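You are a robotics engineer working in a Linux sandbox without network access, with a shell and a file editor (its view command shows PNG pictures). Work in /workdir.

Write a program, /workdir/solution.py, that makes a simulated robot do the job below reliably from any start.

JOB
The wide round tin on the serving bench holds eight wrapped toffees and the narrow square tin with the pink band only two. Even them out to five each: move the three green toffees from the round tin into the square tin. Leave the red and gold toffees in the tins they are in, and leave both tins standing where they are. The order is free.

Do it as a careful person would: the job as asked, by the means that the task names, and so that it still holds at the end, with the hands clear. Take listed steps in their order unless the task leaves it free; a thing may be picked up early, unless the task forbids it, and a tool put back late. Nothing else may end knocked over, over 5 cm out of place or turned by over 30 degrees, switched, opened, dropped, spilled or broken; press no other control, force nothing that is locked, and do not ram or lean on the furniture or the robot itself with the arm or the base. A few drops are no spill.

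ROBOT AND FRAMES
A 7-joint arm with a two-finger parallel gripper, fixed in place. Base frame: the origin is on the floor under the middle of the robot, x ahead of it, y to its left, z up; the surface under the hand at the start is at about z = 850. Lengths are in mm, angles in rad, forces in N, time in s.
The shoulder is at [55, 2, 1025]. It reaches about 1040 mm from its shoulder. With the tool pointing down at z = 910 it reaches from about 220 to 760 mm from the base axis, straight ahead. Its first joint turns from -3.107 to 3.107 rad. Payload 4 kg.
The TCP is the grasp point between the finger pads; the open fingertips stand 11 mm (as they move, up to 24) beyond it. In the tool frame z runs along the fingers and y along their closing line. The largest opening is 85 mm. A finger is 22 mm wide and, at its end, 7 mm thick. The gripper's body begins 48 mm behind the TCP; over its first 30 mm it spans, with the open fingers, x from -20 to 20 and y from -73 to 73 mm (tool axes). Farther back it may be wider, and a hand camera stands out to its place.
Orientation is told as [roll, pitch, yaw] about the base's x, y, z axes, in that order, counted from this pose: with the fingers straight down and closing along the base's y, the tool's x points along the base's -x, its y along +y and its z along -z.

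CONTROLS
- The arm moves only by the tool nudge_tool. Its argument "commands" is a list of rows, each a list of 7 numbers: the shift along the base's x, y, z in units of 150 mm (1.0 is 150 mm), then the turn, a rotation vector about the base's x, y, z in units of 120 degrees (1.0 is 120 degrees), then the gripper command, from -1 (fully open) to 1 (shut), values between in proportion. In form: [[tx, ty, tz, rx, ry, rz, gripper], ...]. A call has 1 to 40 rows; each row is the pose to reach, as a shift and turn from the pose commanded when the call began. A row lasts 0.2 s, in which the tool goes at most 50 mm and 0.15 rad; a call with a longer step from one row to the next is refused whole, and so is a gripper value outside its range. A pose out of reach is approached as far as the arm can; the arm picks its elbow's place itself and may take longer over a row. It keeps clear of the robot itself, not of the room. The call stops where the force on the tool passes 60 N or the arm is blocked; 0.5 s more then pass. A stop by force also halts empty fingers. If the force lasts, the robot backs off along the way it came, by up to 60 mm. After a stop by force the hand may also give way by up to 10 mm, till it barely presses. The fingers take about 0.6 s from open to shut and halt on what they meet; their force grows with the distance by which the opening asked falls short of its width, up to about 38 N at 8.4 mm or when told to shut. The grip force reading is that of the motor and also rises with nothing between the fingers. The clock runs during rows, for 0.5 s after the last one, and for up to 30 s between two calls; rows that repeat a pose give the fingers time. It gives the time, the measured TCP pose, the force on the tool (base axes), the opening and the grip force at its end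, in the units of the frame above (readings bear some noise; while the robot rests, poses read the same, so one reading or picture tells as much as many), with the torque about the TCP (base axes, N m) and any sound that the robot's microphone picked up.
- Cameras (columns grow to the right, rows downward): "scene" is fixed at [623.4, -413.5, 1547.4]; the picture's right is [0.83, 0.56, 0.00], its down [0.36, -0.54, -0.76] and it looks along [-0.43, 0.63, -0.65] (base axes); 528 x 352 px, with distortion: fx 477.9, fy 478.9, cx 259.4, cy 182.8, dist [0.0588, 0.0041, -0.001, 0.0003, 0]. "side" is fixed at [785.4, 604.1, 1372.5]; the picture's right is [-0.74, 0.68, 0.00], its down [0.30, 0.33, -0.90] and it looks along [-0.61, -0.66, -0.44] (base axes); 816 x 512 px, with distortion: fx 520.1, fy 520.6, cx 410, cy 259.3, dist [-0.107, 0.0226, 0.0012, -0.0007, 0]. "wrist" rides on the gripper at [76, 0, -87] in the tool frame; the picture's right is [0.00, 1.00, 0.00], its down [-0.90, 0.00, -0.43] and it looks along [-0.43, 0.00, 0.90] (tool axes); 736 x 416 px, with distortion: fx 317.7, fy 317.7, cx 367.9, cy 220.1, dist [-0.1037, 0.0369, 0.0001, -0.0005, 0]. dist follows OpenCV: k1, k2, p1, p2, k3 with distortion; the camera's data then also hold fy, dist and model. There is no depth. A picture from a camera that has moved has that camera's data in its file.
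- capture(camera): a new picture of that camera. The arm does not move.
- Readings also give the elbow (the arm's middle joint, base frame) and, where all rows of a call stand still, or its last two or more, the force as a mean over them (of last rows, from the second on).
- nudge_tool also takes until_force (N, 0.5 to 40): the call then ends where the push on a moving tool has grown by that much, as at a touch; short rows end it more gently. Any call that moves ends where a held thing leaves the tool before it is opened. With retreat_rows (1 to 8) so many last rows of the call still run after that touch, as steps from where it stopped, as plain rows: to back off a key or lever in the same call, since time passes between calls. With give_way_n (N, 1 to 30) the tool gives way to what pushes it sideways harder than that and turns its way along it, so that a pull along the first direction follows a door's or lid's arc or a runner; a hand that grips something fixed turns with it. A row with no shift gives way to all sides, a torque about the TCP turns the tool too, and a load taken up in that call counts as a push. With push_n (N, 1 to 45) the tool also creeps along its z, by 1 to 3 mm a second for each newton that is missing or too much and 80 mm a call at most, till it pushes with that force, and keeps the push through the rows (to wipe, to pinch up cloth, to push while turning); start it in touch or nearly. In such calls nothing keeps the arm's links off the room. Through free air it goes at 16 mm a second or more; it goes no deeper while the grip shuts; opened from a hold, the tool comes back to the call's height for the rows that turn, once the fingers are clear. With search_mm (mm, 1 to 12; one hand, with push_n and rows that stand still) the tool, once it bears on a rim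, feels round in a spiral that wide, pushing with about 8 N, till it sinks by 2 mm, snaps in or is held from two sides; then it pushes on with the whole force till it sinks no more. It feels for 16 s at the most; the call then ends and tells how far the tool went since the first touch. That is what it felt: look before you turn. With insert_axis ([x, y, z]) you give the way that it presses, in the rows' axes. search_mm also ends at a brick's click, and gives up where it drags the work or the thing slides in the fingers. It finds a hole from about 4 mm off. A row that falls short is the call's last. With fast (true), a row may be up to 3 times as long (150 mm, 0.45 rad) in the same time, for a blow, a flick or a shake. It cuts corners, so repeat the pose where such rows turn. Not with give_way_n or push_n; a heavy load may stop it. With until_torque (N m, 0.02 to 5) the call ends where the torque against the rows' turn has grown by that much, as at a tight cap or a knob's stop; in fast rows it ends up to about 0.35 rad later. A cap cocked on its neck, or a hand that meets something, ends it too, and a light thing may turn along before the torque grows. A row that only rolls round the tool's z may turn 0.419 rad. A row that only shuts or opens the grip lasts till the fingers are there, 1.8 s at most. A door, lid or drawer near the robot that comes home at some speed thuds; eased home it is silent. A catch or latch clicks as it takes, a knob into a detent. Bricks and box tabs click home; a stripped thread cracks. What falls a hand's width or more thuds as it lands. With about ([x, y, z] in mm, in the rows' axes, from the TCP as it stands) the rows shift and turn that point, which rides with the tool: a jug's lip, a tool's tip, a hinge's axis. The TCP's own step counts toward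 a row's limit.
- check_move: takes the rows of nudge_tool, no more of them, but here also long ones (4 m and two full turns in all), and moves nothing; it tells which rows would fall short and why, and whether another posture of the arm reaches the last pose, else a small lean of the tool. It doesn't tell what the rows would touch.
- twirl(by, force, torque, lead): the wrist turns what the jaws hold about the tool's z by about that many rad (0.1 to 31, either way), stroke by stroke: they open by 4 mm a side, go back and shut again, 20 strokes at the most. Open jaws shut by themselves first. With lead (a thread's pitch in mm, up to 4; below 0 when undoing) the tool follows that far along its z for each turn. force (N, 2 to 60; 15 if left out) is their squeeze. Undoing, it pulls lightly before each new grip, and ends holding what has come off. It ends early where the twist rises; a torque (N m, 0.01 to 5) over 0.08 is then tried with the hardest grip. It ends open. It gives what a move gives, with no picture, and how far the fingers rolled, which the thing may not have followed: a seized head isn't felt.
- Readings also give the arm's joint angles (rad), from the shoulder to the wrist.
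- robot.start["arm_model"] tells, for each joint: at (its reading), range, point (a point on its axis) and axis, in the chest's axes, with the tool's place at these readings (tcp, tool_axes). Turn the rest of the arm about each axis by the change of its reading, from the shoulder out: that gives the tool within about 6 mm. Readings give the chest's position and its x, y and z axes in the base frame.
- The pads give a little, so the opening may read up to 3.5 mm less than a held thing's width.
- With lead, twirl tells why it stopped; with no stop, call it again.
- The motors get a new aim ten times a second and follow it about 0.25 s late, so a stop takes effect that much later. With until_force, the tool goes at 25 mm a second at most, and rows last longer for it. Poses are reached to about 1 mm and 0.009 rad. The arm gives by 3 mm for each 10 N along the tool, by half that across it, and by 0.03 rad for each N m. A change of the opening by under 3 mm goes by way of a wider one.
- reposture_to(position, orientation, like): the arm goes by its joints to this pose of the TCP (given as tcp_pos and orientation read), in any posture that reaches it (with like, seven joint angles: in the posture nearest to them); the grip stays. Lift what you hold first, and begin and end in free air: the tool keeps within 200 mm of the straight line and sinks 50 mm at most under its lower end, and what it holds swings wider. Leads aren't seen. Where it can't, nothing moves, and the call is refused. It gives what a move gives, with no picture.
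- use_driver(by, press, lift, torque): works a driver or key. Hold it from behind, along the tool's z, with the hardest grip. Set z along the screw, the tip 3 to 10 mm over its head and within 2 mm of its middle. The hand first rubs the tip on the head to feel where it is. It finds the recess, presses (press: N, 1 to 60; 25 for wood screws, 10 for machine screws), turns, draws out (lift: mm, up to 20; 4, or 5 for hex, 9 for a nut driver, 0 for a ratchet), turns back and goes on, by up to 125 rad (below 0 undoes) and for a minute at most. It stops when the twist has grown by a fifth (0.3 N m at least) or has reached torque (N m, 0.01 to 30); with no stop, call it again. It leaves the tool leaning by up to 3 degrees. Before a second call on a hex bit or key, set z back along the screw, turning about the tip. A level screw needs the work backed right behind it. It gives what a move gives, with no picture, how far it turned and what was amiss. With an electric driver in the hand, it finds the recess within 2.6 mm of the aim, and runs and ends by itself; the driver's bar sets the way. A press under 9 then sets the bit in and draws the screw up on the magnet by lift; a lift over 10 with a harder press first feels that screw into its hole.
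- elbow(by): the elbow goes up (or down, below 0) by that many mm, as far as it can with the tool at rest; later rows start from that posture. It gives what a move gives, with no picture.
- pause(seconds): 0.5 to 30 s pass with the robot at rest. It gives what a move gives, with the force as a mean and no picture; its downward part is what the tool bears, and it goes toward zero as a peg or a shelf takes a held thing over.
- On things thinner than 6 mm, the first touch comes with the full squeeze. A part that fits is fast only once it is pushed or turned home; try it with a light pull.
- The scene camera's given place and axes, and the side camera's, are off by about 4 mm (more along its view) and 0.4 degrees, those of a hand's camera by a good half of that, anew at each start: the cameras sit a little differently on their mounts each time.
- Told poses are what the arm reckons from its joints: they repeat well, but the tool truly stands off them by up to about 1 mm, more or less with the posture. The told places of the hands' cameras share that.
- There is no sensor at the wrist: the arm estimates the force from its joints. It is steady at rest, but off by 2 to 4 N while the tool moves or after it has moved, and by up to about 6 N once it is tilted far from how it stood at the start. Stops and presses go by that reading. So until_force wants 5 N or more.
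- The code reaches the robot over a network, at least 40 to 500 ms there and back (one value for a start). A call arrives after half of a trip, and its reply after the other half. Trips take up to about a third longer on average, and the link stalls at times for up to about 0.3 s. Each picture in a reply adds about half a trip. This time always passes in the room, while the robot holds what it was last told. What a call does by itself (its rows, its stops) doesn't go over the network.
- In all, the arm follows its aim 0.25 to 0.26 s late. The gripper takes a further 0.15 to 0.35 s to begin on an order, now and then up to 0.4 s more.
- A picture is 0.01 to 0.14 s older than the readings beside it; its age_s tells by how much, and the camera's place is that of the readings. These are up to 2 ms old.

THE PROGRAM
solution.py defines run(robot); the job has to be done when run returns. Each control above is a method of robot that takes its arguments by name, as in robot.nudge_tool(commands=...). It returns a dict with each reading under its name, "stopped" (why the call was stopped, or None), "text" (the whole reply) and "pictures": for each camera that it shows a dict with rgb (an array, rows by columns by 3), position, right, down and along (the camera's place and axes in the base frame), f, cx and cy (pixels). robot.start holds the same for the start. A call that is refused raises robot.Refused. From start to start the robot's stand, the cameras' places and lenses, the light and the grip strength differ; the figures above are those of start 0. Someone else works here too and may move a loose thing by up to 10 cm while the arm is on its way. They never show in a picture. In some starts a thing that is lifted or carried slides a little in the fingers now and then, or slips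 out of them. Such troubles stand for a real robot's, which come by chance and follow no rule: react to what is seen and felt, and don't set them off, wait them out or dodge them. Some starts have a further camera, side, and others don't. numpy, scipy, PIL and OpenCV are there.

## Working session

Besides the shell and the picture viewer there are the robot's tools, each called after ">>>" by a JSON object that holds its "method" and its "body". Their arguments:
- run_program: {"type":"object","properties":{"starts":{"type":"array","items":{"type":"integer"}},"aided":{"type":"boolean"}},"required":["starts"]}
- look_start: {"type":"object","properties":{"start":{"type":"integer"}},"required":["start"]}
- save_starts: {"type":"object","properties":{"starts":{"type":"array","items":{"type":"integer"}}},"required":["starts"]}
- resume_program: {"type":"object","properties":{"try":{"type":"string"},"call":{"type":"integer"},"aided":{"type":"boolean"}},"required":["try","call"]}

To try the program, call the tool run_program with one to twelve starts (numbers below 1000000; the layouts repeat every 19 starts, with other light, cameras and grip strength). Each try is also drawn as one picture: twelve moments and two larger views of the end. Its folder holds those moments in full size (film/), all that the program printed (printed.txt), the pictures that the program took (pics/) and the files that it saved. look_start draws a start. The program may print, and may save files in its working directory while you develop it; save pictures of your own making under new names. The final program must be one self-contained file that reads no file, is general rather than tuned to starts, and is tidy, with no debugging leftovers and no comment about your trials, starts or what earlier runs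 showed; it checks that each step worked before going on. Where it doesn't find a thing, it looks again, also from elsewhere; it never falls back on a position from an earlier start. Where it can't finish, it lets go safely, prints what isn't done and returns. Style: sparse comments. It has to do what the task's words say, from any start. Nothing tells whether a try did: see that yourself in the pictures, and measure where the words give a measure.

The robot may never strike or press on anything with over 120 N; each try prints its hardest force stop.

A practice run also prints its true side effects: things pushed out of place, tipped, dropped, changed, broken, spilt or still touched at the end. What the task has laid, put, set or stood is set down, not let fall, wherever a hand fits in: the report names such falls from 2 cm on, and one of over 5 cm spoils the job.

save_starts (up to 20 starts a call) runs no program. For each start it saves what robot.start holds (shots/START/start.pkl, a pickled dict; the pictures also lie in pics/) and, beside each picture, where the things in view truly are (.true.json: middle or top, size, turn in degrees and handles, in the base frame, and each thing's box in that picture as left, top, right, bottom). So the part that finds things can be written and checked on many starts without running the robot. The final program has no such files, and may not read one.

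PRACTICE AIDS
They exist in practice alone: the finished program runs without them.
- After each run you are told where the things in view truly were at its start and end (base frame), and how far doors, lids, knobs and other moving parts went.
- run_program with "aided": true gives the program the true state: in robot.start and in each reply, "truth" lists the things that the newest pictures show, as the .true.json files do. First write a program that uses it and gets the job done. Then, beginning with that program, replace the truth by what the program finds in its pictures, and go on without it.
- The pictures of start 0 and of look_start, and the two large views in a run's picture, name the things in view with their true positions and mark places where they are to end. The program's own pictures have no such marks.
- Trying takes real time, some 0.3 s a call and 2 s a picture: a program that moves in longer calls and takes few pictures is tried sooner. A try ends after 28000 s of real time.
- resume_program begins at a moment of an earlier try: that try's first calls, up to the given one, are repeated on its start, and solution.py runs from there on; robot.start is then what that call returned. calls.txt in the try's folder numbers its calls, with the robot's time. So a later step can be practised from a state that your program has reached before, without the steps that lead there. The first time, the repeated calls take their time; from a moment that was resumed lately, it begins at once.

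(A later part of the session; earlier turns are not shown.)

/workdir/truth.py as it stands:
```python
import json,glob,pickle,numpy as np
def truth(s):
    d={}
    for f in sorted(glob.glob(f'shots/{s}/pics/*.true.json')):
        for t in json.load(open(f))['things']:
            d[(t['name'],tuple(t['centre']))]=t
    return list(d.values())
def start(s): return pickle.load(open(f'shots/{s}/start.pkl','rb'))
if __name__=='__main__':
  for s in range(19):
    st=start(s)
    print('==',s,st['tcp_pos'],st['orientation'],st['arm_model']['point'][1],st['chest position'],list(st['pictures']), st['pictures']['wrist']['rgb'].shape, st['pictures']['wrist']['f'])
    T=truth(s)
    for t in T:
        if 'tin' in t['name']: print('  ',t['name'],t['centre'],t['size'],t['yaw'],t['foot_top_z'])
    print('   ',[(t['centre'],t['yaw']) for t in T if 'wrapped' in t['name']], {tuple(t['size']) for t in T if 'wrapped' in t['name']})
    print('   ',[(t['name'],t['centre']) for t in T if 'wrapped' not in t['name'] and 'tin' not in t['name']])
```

View /tmp/a.png

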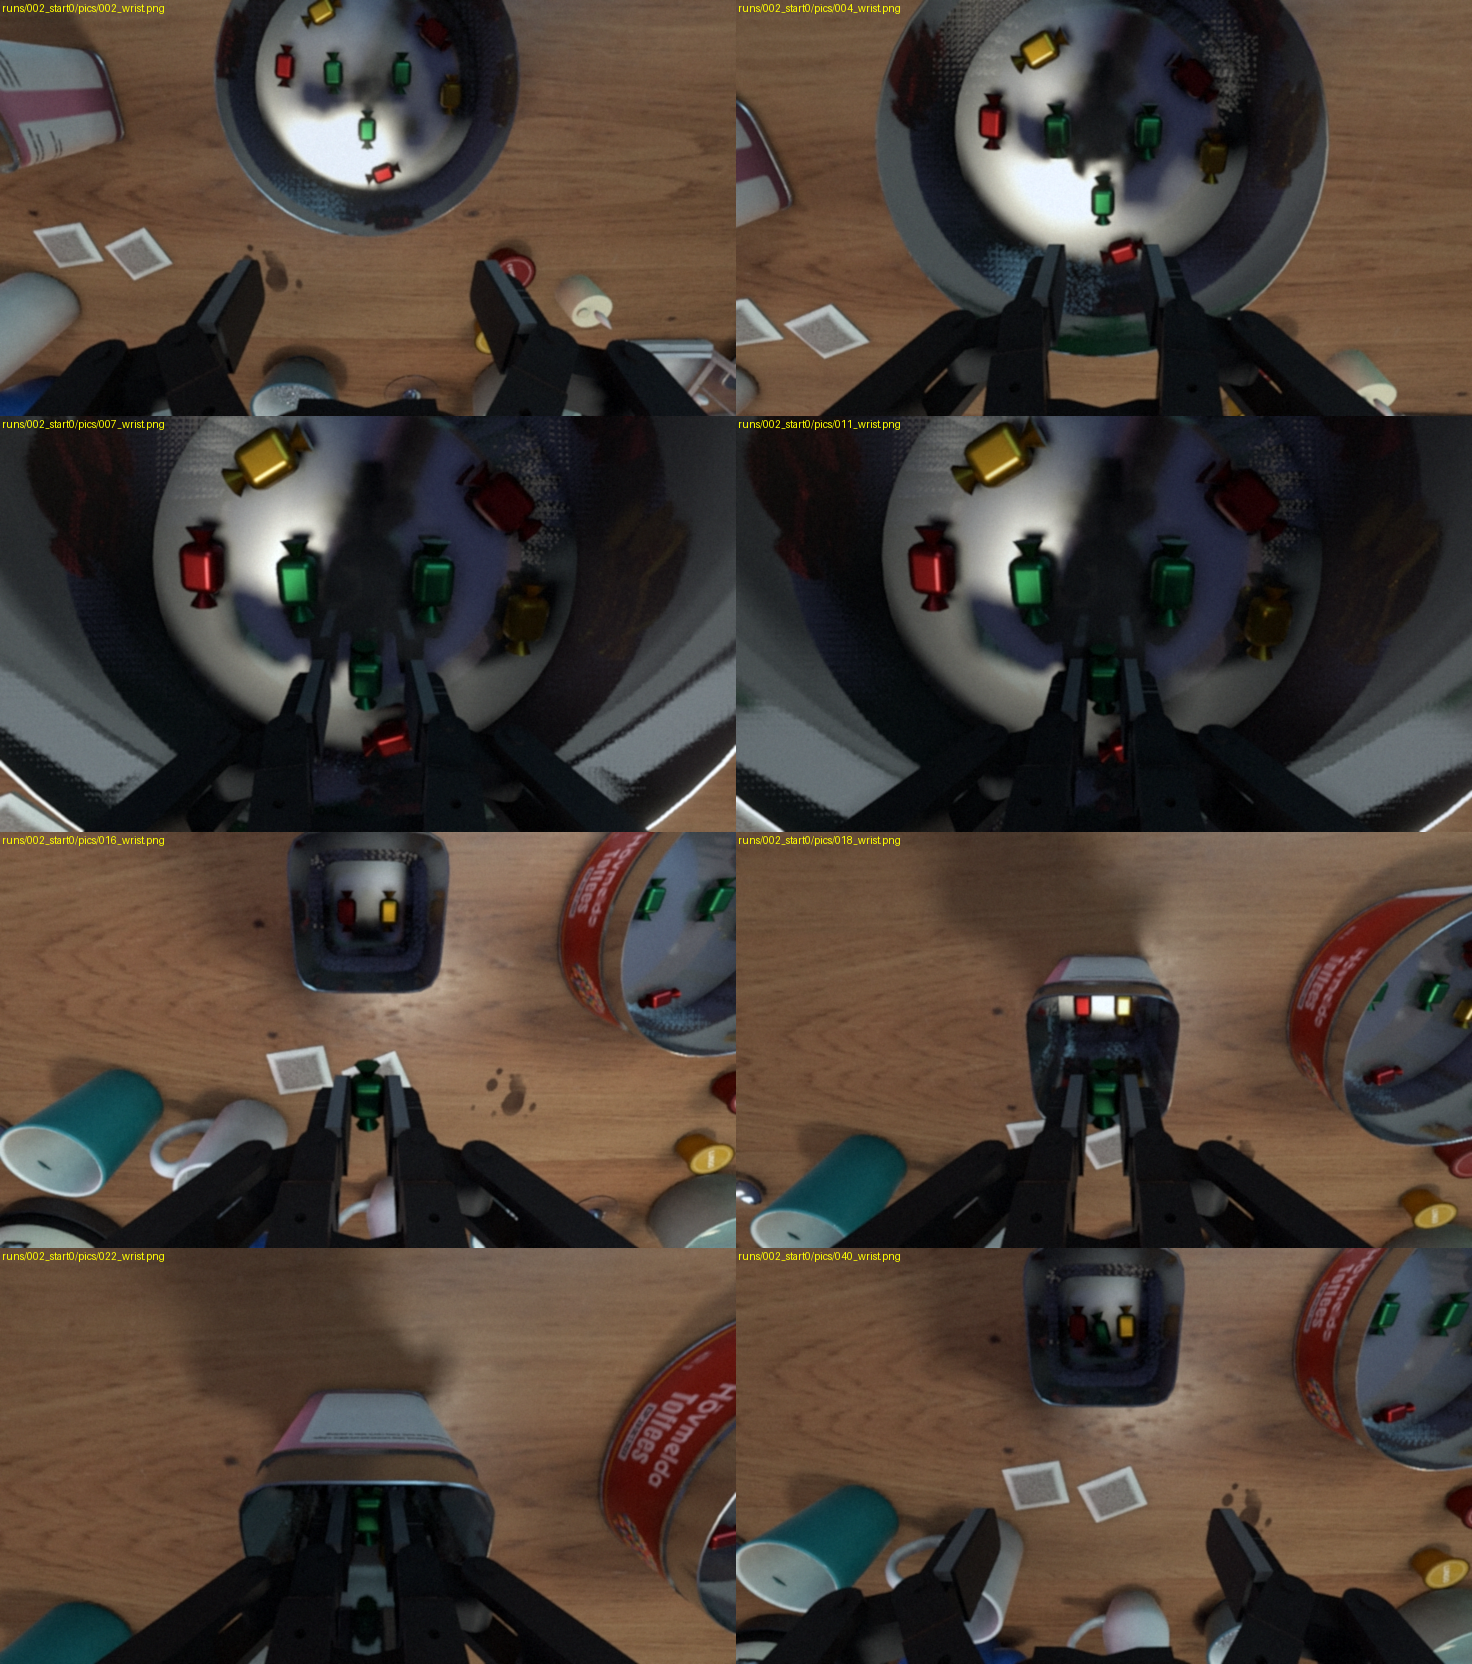

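View /tmp/b.png

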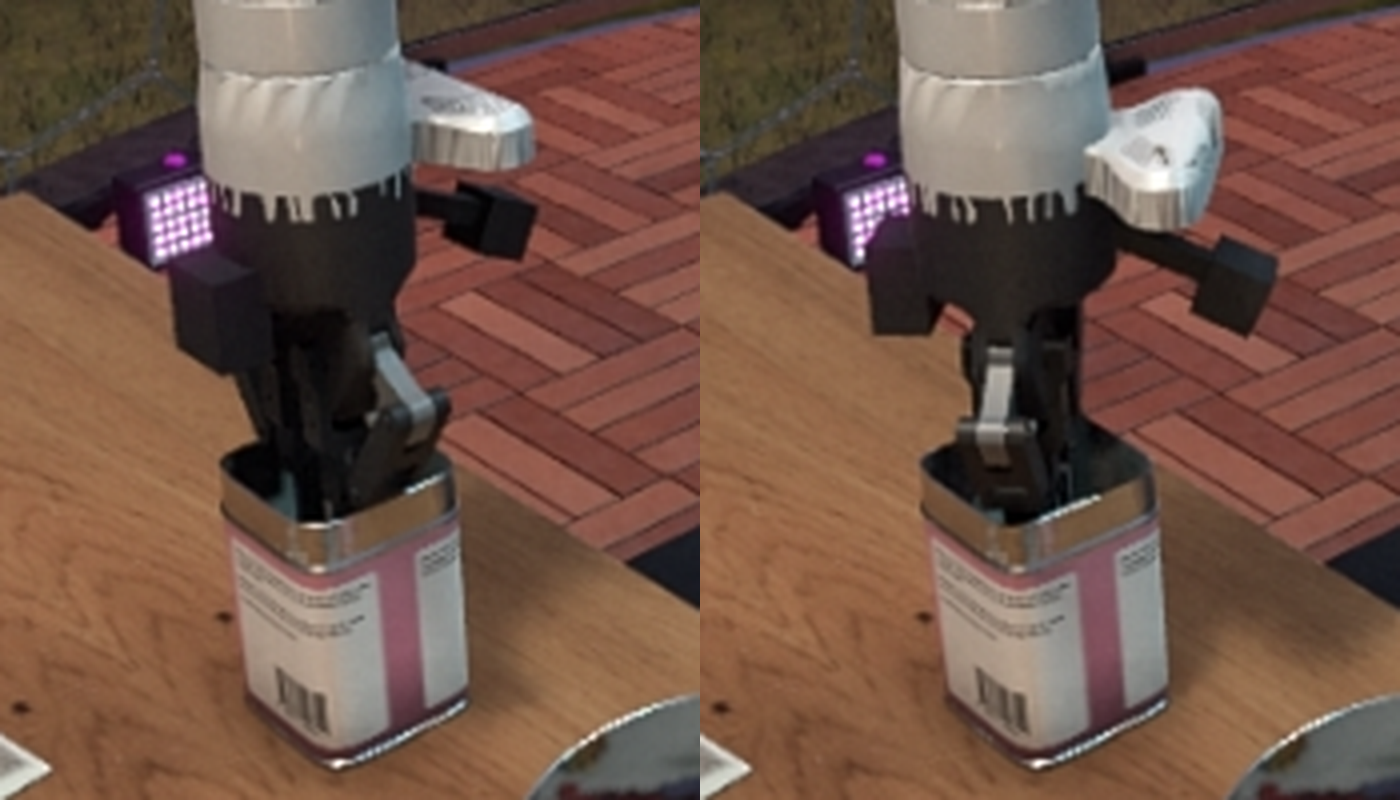

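```bash
cd /workdir; mkdir -p src; cat > src/a_geom.py <<'E'
"""Move the three green toffees from the round tin into the square tin."""
from dataclasses import dataclass, replace
from itertools import product

import cv2
import numpy as np
from scipy.optimize import least_squares
from scipy.spatial.transform import Rotation

# Lengths are in mm, angles in rad.
BENCH_Z = 850.0
TIN_FLOOR = 4.0
TOFFEE_LENGTH, TOFFEE_WIDTH, TOFFEE_HEIGHT = 30.0, 15.0, 12.0
GREENS = 3
MAX_OPENING = 85.0
CAMERA_IN_TOOL = np.array([76.0, 0.0, -87.0])
TOOL_DOWN = np.diag([-1.0, 1.0, -1.0])


def turn2d(angle):
    c, s = np.cos(angle), np.sin(angle)
    return np.array([[c, -s], [s, c]])


def wrap(angle, period=2 * np.pi):
    return (angle + period / 2) % period - period / 2


def at_height(xy, z):
    xy = np.asarray(xy, float)
    return np.concatenate([xy, np.full(xy.shape[:-1] + (1,), z)], axis=-1)


def tool_axes(yaw, pitch=0.0, roll=0.0):
    return Rotation.from_euler("ZYX", [yaw, pitch, roll]).as_matrix() @ TOOL_DOWN


def box_distance(points, centre, yaw, half, corner):
    """Signed distance in the plane to a box with rounded corners."""
    q = np.abs((points[..., :2] - centre) @ turn2d(yaw)) - (np.asarray(half) - corner)
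    return np.linalg.norm(np.maximum(q, 0), axis=-1) + np.minimum(q.max(axis=-1), 0) - corner


@dataclass
class Tin:
    """An open tin whose outline is a rounded square; corner == half makes it round."""
    name: str
    half: float
    corner: float
    height: float
    hues: tuple
    xy: np.ndarray = None
    yaw: float = 0.0
    base: float = BENCH_Z

    @property
    def top(self):
        return self.base + self.height

    @property
    def floor(self):
        return self.base + TIN_FLOOR

    @property
    def is_round(self):
        return self.corner == self.half

    def outline(self, step=2.0):
        """Points round the rim, from its middle, and their outward normals."""
        flat = self.half - self.corner
        along = np.arange(-flat, flat, step)
        arc = np.arange(0, np.pi / 2, step / self.corner)
        normals = np.r_[np.tile([1.0, 0.0], (len(along), 1)), np.c_[np.cos(arc), np.sin(arc)]]
        points = np.c_[np.full(len(normals), flat), np.r_[along, np.full(len(arc), flat)]]
        points = points + self.corner * normals
        turns = [turn2d(self.yaw + k * np.pi / 2).T for k in range(4)]
        return np.vstack([points @ t for t in turns]), np.vstack([normals @ t for t in turns])

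    def outside(self, points):
        return box_distance(points, self.xy, self.yaw, self.half, self.corner)

    def wall_distance(self, points):
        sideways = np.abs(self.outside(points) + 1.5) - 1.5
        above = points[..., 2] - self.top
        return np.where(above > 0, np.hypot(np.maximum(sideways, 0), above), sideways)


ROUND_TIN = Tin("round tin", 91.0, 91.0, 76.0, hues=(345, 372))
SQUARE_TIN = Tin("square tin", 37.0, 13.0, 113.0, hues=(305, 355))


def fingertip(opening):
    """How far the fingertips stand beyond the TCP; they swing on links."""
    return np.sqrt(57.5 ** 2 - (opening / 2 - 5.7) ** 2) - 33.2


def finger_spheres(opening):
    """The fingers and their links as rows of x, y, z, radius in the tool frame."""
    y, tip = opening / 2, fingertip(opening)
    knuckle = (60.0 + opening / 40, -67.0 - opening / 4)
    bars = [((y + 3.5, tip - 3.5), (y + 3.5, tip - 38), 11.0, 3.5),
            ((y + 8, tip - 24), (y + 10, tip - 44), 11.0, 5.0),
            ((y + 10, tip - 42), (y + 25.5, tip - 51), 13.5, 6.5),
            ((y + 25.5, tip - 51), knuckle, 13.5, 6.5),
            ((y + 7.5, tip - 44.5), (13.0, -70.0), 19.5, 6.0)]
    spheres = []
    for start, end, half_width, radius in bars:
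        count = int(np.hypot(*np.subtract(end, start)) / radius) + 2
        for (by, bz), side, k in product(np.linspace(start, end, count), (-1, 1), (-1, 0, 1)):
            spheres.append((k * (half_width - radius), side * by, bz, radius))
    return np.array(spheres)


E
cat > src/b_view.py <<'E'
class View:
    """A picture with its camera's geometry; `hidden` holds spheres that block the sight."""

    def __init__(self, picture, shift=0.0, hidden=()):
        self.rgb = np.asarray(picture["rgb"], np.float32)
        self.position = np.asarray(picture["position"], float) + shift
        self.axes = np.array([picture[k] for k in ("right", "down", "along")], float)
        self.focal = np.array([picture["f"], picture.get("fy", picture["f"])])
        self.centre = np.array([picture["cx"], picture["cy"]])
        self.dist = picture.get("dist", np.zeros(5))
        self.free = np.zeros(self.rgb.shape[:2], np.uint8)
        self.free[2:-2, 2:-2] = 1
        for *point, radius in hidden:
            depth = (point - self.position) @ self.axes[2]
            pixel = self.project(np.array(point))
            if pixel[0] > -1e3:
                size = int(self.focal[0] * (radius + 4) / depth)
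                cv2.circle(self.free, (int(pixel[0]), int(pixel[1])), size, 0, -1)

    def project(self, points):
        p = (points - self.position) @ self.axes.T
        depth = np.maximum(p[..., 2], 1e-3)
        x, y = p[..., 0] / depth, p[..., 1] / depth
        r2 = x * x + y * y
        k1, k2, p1, p2, k3 = self.dist
        gain = 1 + r2 * (k1 + r2 * (k2 + r2 * k3))
        bent = np.stack([x * gain + 2 * p1 * x * y + p2 * (r2 + 2 * x * x),
                         y * gain + 2 * p2 * x * y + p1 * (r2 + 2 * y * y)], axis=-1)
        in_front = (p[..., 2] > 1) & (r2 < 3)
        return np.where(in_front[..., None], bent * self.focal + self.centre, -1e4)

    def sample(self, points):
        """Colours at a 2-D array of points, and which of them are in sight."""
        pixels = self.project(points).astype(np.float32)
        colours = cv2.remap(self.rgb, pixels, None, cv2.INTER_LINEAR, borderMode=cv2.BORDER_REPLICATE)
        return colours, cv2.remap(self.free, pixels, None, cv2.INTER_NEAREST) > 0

    def cross(self, points, z):
        """Where the lines of sight to these points cross the height z."""
        rays = points - self.position
        return self.position + rays * ((z - self.position[2]) / rays[..., 2:])


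def grid(centre, reach, step):
    ticks = np.arange(-reach, reach + step / 2, step)
    return np.stack(np.meshgrid(ticks, ticks), axis=-1) + centre


def correlate(image, kernel):
    return cv2.filter2D(image.astype(np.float32), -1, kernel.astype(np.float32),
                        borderType=cv2.BORDER_CONSTANT)


def hue_mask(colours, low, high, saturation):
    hsv = cv2.cvtColor(colours / 255, cv2.COLOR_RGB2HSV)
    return ((hsv[..., 0] - low) % 360 < high - low) & (hsv[..., 1] > saturation) & (hsv[..., 2] > 0.1)


def rim_candidates(view, tin, centre, reach, count=4):
    """Places at which edges in the plane of the rim follow the tin's outline."""
    step = 1.5 if reach < 200 else 2.0
    cells = grid(centre, reach + tin.half + 10, step)
    colours, seen = view.sample(at_height(cells, tin.top))
    seen = cv2.erode(seen.astype(np.uint8), np.ones((5, 5), np.uint8))
    level = cv2.GaussianBlur(np.log(colours + 20), (0, 0), 0.8)
    gy, gx = np.gradient(level, axis=(0, 1))
    slope = cv2.GaussianBlur(np.dstack([(gx * gx - gy * gy).sum(2), 2 * (gx * gy).sum(2),
                                        (gx * gx + gy * gy).sum(2)]), (0, 0), 0.8)
    edges = slope[..., :2] / (slope[..., 2:] + 0.002) * seen[..., None]
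    size = int(tin.half * 1.42 / step) + 1
    yaws = [0.0] if tin.is_round else np.radians(np.arange(-45, 45, 5))
    scores = []
    for yaw in yaws:
        points, normals = replace(tin, yaw=yaw).outline(step / 2)
        nx, ny = normals.T
        cols, rows = (np.round(points / step).astype(int) + size).T
        kernel = np.zeros((2 * size + 1, 2 * size + 1, 3))
        np.add.at(kernel, (rows, cols), np.c_[nx * nx - ny * ny, 2 * nx * ny, np.ones(len(nx))] / len(nx))
        match = correlate(edges[..., 0], kernel[..., 0]) + correlate(edges[..., 1], kernel[..., 1])
        scores.append(match / np.maximum(correlate(seen, kernel[..., 2]), 0.7))
    best, best_yaw = np.max(scores, axis=0), np.argmax(scores, axis=0)
    best[np.linalg.norm(cells - centre, axis=-1) > reach] = -1
    found = []
    for _ in range(count):
        i = np.unravel_index(best.argmax(), best.shape)
        found.append((float(best[i]), replace(tin, xy=cells[i], yaw=yaws[best_yaw[i]])))
        best[np.linalg.norm(cells - cells[i], axis=-1) < 15] = -1
    return found


def label_share(view, tin):
    """The share of the tin's visible outer wall that has the colour of its label."""
    points, normals = tin.outline()
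    facing = ((view.position[:2] - tin.xy - points) * normals).sum(1) > 20
    if not facing.any():
        return 0.0
    wall = np.array([at_height(tin.xy + points[facing], tin.base + k * tin.height)
                     for k in np.linspace(0.1, 0.75, 12)])
    colours, seen = view.sample(wall)
    return float((hue_mask(colours, *tin.hues, 0.5 if tin.is_round else 0.2) & seen).mean())


def fit_rim(view, tin, free_height=False):
    """Refine a tin's place on its rim's edge; also gives the share of the rim that agrees."""
    agree = 0.0
    for span in (7.0, 3.5, 2.5):
        points, normals = tin.outline()
        offsets = np.arange(-span - 1, span + 1.1, 0.25)
        lines = tin.xy + points[:, None] + offsets[:, None] * normals[:, None]
        colours, seen = view.sample(at_height(lines, tin.top))
        level = cv2.GaussianBlur(np.log(colours + 20), (0, 0), sigmaX=2, sigmaY=1)
        strength = np.linalg.norm(np.gradient(level, 0.25, axis=1), axis=2)[:, 4:-4]
        usable = seen.all(axis=1) & (strength.max(axis=1) > 0.03)
        if usable.mean() < 0.3:
            return 0.0, tin
        edge = lines[np.arange(len(lines)), strength.argmax(axis=1) + 4][usable]
        edge = at_height(edge, tin.top)

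        def moved(p, start=tin):
            return replace(start, xy=start.xy + p[:2], yaw=start.yaw + p[2] / 50, base=start.base + p[3])

        def misfit(p, edge=edge):
            trial = moved(p)
            return np.r_[trial.outside(view.cross(edge, trial.top)),
                         0.05 * p[2], (0.02 if free_height else 1e3) * p[3]]

        fit = least_squares(misfit, np.zeros(4), loss="soft_l1", f_scale=0.5)
        tin = moved(fit.x)
        agree = (np.abs(fit.fun[:-2]) < 1.5).sum() / max(seen.all(axis=1).sum(), 0.5 * len(points))
    return float(agree), tin


E
cat > t1.py <<'E'
import time
exec(open('src/a_geom.py').read()+open('src/b_view.py').read())
from truth import *
for s in range(19):
    st=start(s); T=truth(s)
    sq=np.array([t['centre'][:2] for t in T if t['name']=='empty tea tin'][0]); rd=sq+[0,250]
    out=f'{s:2d} '
    for cam,p in st['pictures'].items():
        hid=()
        if cam=='wrist':
            f=finger_spheres(85); hid=np.c_[f[:,:3]@TOOL_DOWN.T+st['tcp_pos'],f[:,3]]
        v=View(p,0,hid)
        for tin,tr in((ROUND_TIN,rd),(SQUARE_TIN,sq)):
            t0=time.time()
            c=rim_candidates(v,tin,np.array([450,0]),550,6)
            good=[(a,label_share(v,b),np.linalg.norm(b.xy-tr)) for a,b in c if np.linalg.norm(b.xy-tr)<15]
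            bad=[(a,label_share(v,b)) for a,b in c if np.linalg.norm(b.xy-tr)>=30]
            out+=' | '+(('%.2f/%.2f/%2.0f'%good[0]) if good else '     --     ')+' x%.2f'%max(b[0] for b in bad)+' %.2f'%max([b[0] for b in bad if b[1]>0.08],default=0)
    print(out,'%.1f'%(time.time()-t0))
E
python3 t1.py
```

```text
 0  | 0.79/0.50/10 x0.50 0.42 | 0.90/0.53/ 6 x0.58 0.00 | 0.82/0.47/ 8 x0.62 0.00 | 0.87/0.12/ 7 x0.73 0.00 | 0.85/0.11/ 5 x0.49 0.00 | 0.77/0.13/ 7 x0.72 0.00 0.9
 1  | 0.78/0.53/10 x0.43 0.00 | 0.90/0.67/11 x0.73 0.00 | 0.86/0.47/ 3 x0.64 0.00 | 0.89/0.16/ 1 x0.68 0.00 | 0.88/0.12/ 7 x0.50 0.00 | 0.71/0.12/ 7 x0.79 0.00 0.9
 2  | 0.82/0.55/ 5 x0.54 0.47 | 0.88/0.54/ 1 x0.59 0.00 | 0.78/0.19/ 6 x0.60 0.00 |      --      x0.64 0.00 | 0.87/0.19/ 3 x0.58 0.00 | 0.92/0.07/ 5 x0.75 0.00 0.9
 3  | 0.80/0.55/ 6 x0.55 0.42 | 0.89/0.54/ 6 x0.67 0.00 | 0.82/0.19/ 1 x0.40 0.00 | 0.86/0.10/ 1 x0.70 0.00 | 0.84/0.12/10 x0.52 0.00 | 0.70/0.12/10 x0.77 0.00 0.9
 4  | 0.82/0.54/ 6 x0.51 0.00 | 0.86/0.49/ 3 x0.69 0.00 | 0.76/0.16/ 1 x0.59 0.00 |      --      x0.67 0.00 | 0.83/0.11/ 3 x0.53 0.00 | 0.78/0.13/ 6 x0.64 0.00 0.9
 5  | 0.82/0.50/ 3 x0.52 0.00 | 0.87/0.53/ 3 x0.74 0.00 | 0.83/0.18/ 6 x0.58 0.00 |      --      x0.60 0.00 | 0.92/0.00/ 3 x0.44 0.00 | 0.79/0.13/ 1 x0.85 0.00 0.9
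 6  | 0.79/0.53/ 1 x0.54 0.45 | 0.87/0.77/ 1 x0.61 0.00 | 0.83/0.14/ 7 x0.64 0.00 | 0.69/0.00/ 8 x0.72 0.00 | 0.86/0.08/ 3 x0.46 0.00 | 0.76/0.12/ 7 x0.78 0.00 0.9
 7  | 0.81/0.51/ 7 x0.46 0.00 | 0.85/0.54/ 9 x0.57 0.47 | 0.80/0.34/ 5 x0.58 0.00 | 0.91/0.04/ 6 x0.62 0.00 | 0.87/0.12/ 7 x0.53 0.00 | 0.69/0.12/ 9 x0.75 0.00 1.0
 8  | 0.84/0.52/ 3 x0.44 0.00 | 0.89/0.54/ 6 x0.64 0.00 | 0.87/0.55/ 5 x0.60 0.00 | 0.88/0.03/ 1 x0.71 0.00 | 0.88/0.11/ 1 x0.55 0.46 | 0.70/0.13/ 5 x0.79 0.00 0.9
 9  | 0.84/0.60/ 7 x0.51 0.45 | 0.90/0.56/ 3 x0.59 0.00 | 0.82/0.22/ 3 x0.59 0.00 |      --      x0.69 0.00 | 0.83/0.12/ 7 x0.54 0.00 | 0.75/0.20/ 3 x0.76 0.00 0.9
10  | 0.80/0.08/ 3 x0.63 0.00 | 0.79/0.12/ 5 x0.66 0.00 | 0.84/0.21/ 1 x0.65 0.00 |      --      x0.63 0.00 | 0.84/0.45/ 5 x0.46 0.39 | 0.85/0.53/ 3 x0.65 0.00 0.9
11  | 0.74/0.44/10 x0.53 0.46 | 0.93/0.81/10 x0.88 0.58 | 0.84/0.38/ 6 x0.66 0.00 | 0.87/0.10/ 6 x0.69 0.00 | 0.86/0.11/ 1 x0.55 0.00 | 0.80/0.12/ 3 x0.76 0.00 1.0
12  | 0.56/0.28/ 3 x0.38 0.00 | 0.92/0.82/ 5 x0.61 0.00 | 0.82/0.50/ 3 x0.66 0.00 | 0.85/0.50/ 3 x0.70 0.00 | 0.87/0.11/ 3 x0.53 0.00 | 0.77/0.12/ 3 x0.73 0.00 1.0
13  | 0.76/0.43/ 4 x0.57 0.00 | 0.91/0.48/ 6 x0.59 0.57 | 0.85/0.12/ 4 x0.43 0.00 | 0.64/0.01/ 5 x0.59 0.00 | 0.84/0.12/ 5 x0.55 0.00 |      --      x0.73 0.00 1.0
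14  | 0.74/0.56/11 x0.54 0.53 | 0.85/0.56/ 9 x0.75 0.00 | 0.77/0.21/ 4 x0.65 0.00 |      --      x0.57 0.00 | 0.85/0.12/ 3 x0.58 0.00 | 0.78/0.10/ 3 x0.75 0.00 0.9
15  | 0.82/0.56/ 5 x0.46 0.46 | 0.89/0.56/ 3 x0.52 0.00 | 0.82/0.20/ 1 x0.57 0.00 |      --      x0.76 0.00 | 0.85/0.14/ 5 x0.54 0.00 | 0.79/0.13/ 5 x0.69 0.00 0.8
16  | 0.77/0.58/ 1 x0.54 0.54 | 0.88/0.53/ 1 x0.63 0.63 | 0.75/0.16/ 3 x0.64 0.00 |      --      x0.59 0.00 | 0.86/0.11/ 6 x0.52 0.00 | 0.83/0.12/ 5 x0.74 0.00 0.7
17  | 0.76/0.48/ 6 x0.57 0.57 | 0.88/0.55/ 4 x0.73 0.00 | 0.82/0.21/ 3 x0.45 0.00 | 0.58/0.01/ 1 x0.62 0.00 | 0.86/0.11/ 3 x0.49 0.00 | 0.79/0.12/ 9 x0.75 0.00 0.8
18  | 0.84/0.13/ 5 x0.44 0.00 | 0.80/0.10/ 9 x0.73 0.00 | 0.77/0.20/ 4 x0.53 0.43 |      --      x0.67 0.00 | 0.84/0.51/ 1 x0.48 0.44 | 0.90/0.55/ 1 x0.71 0.00 0.9
```

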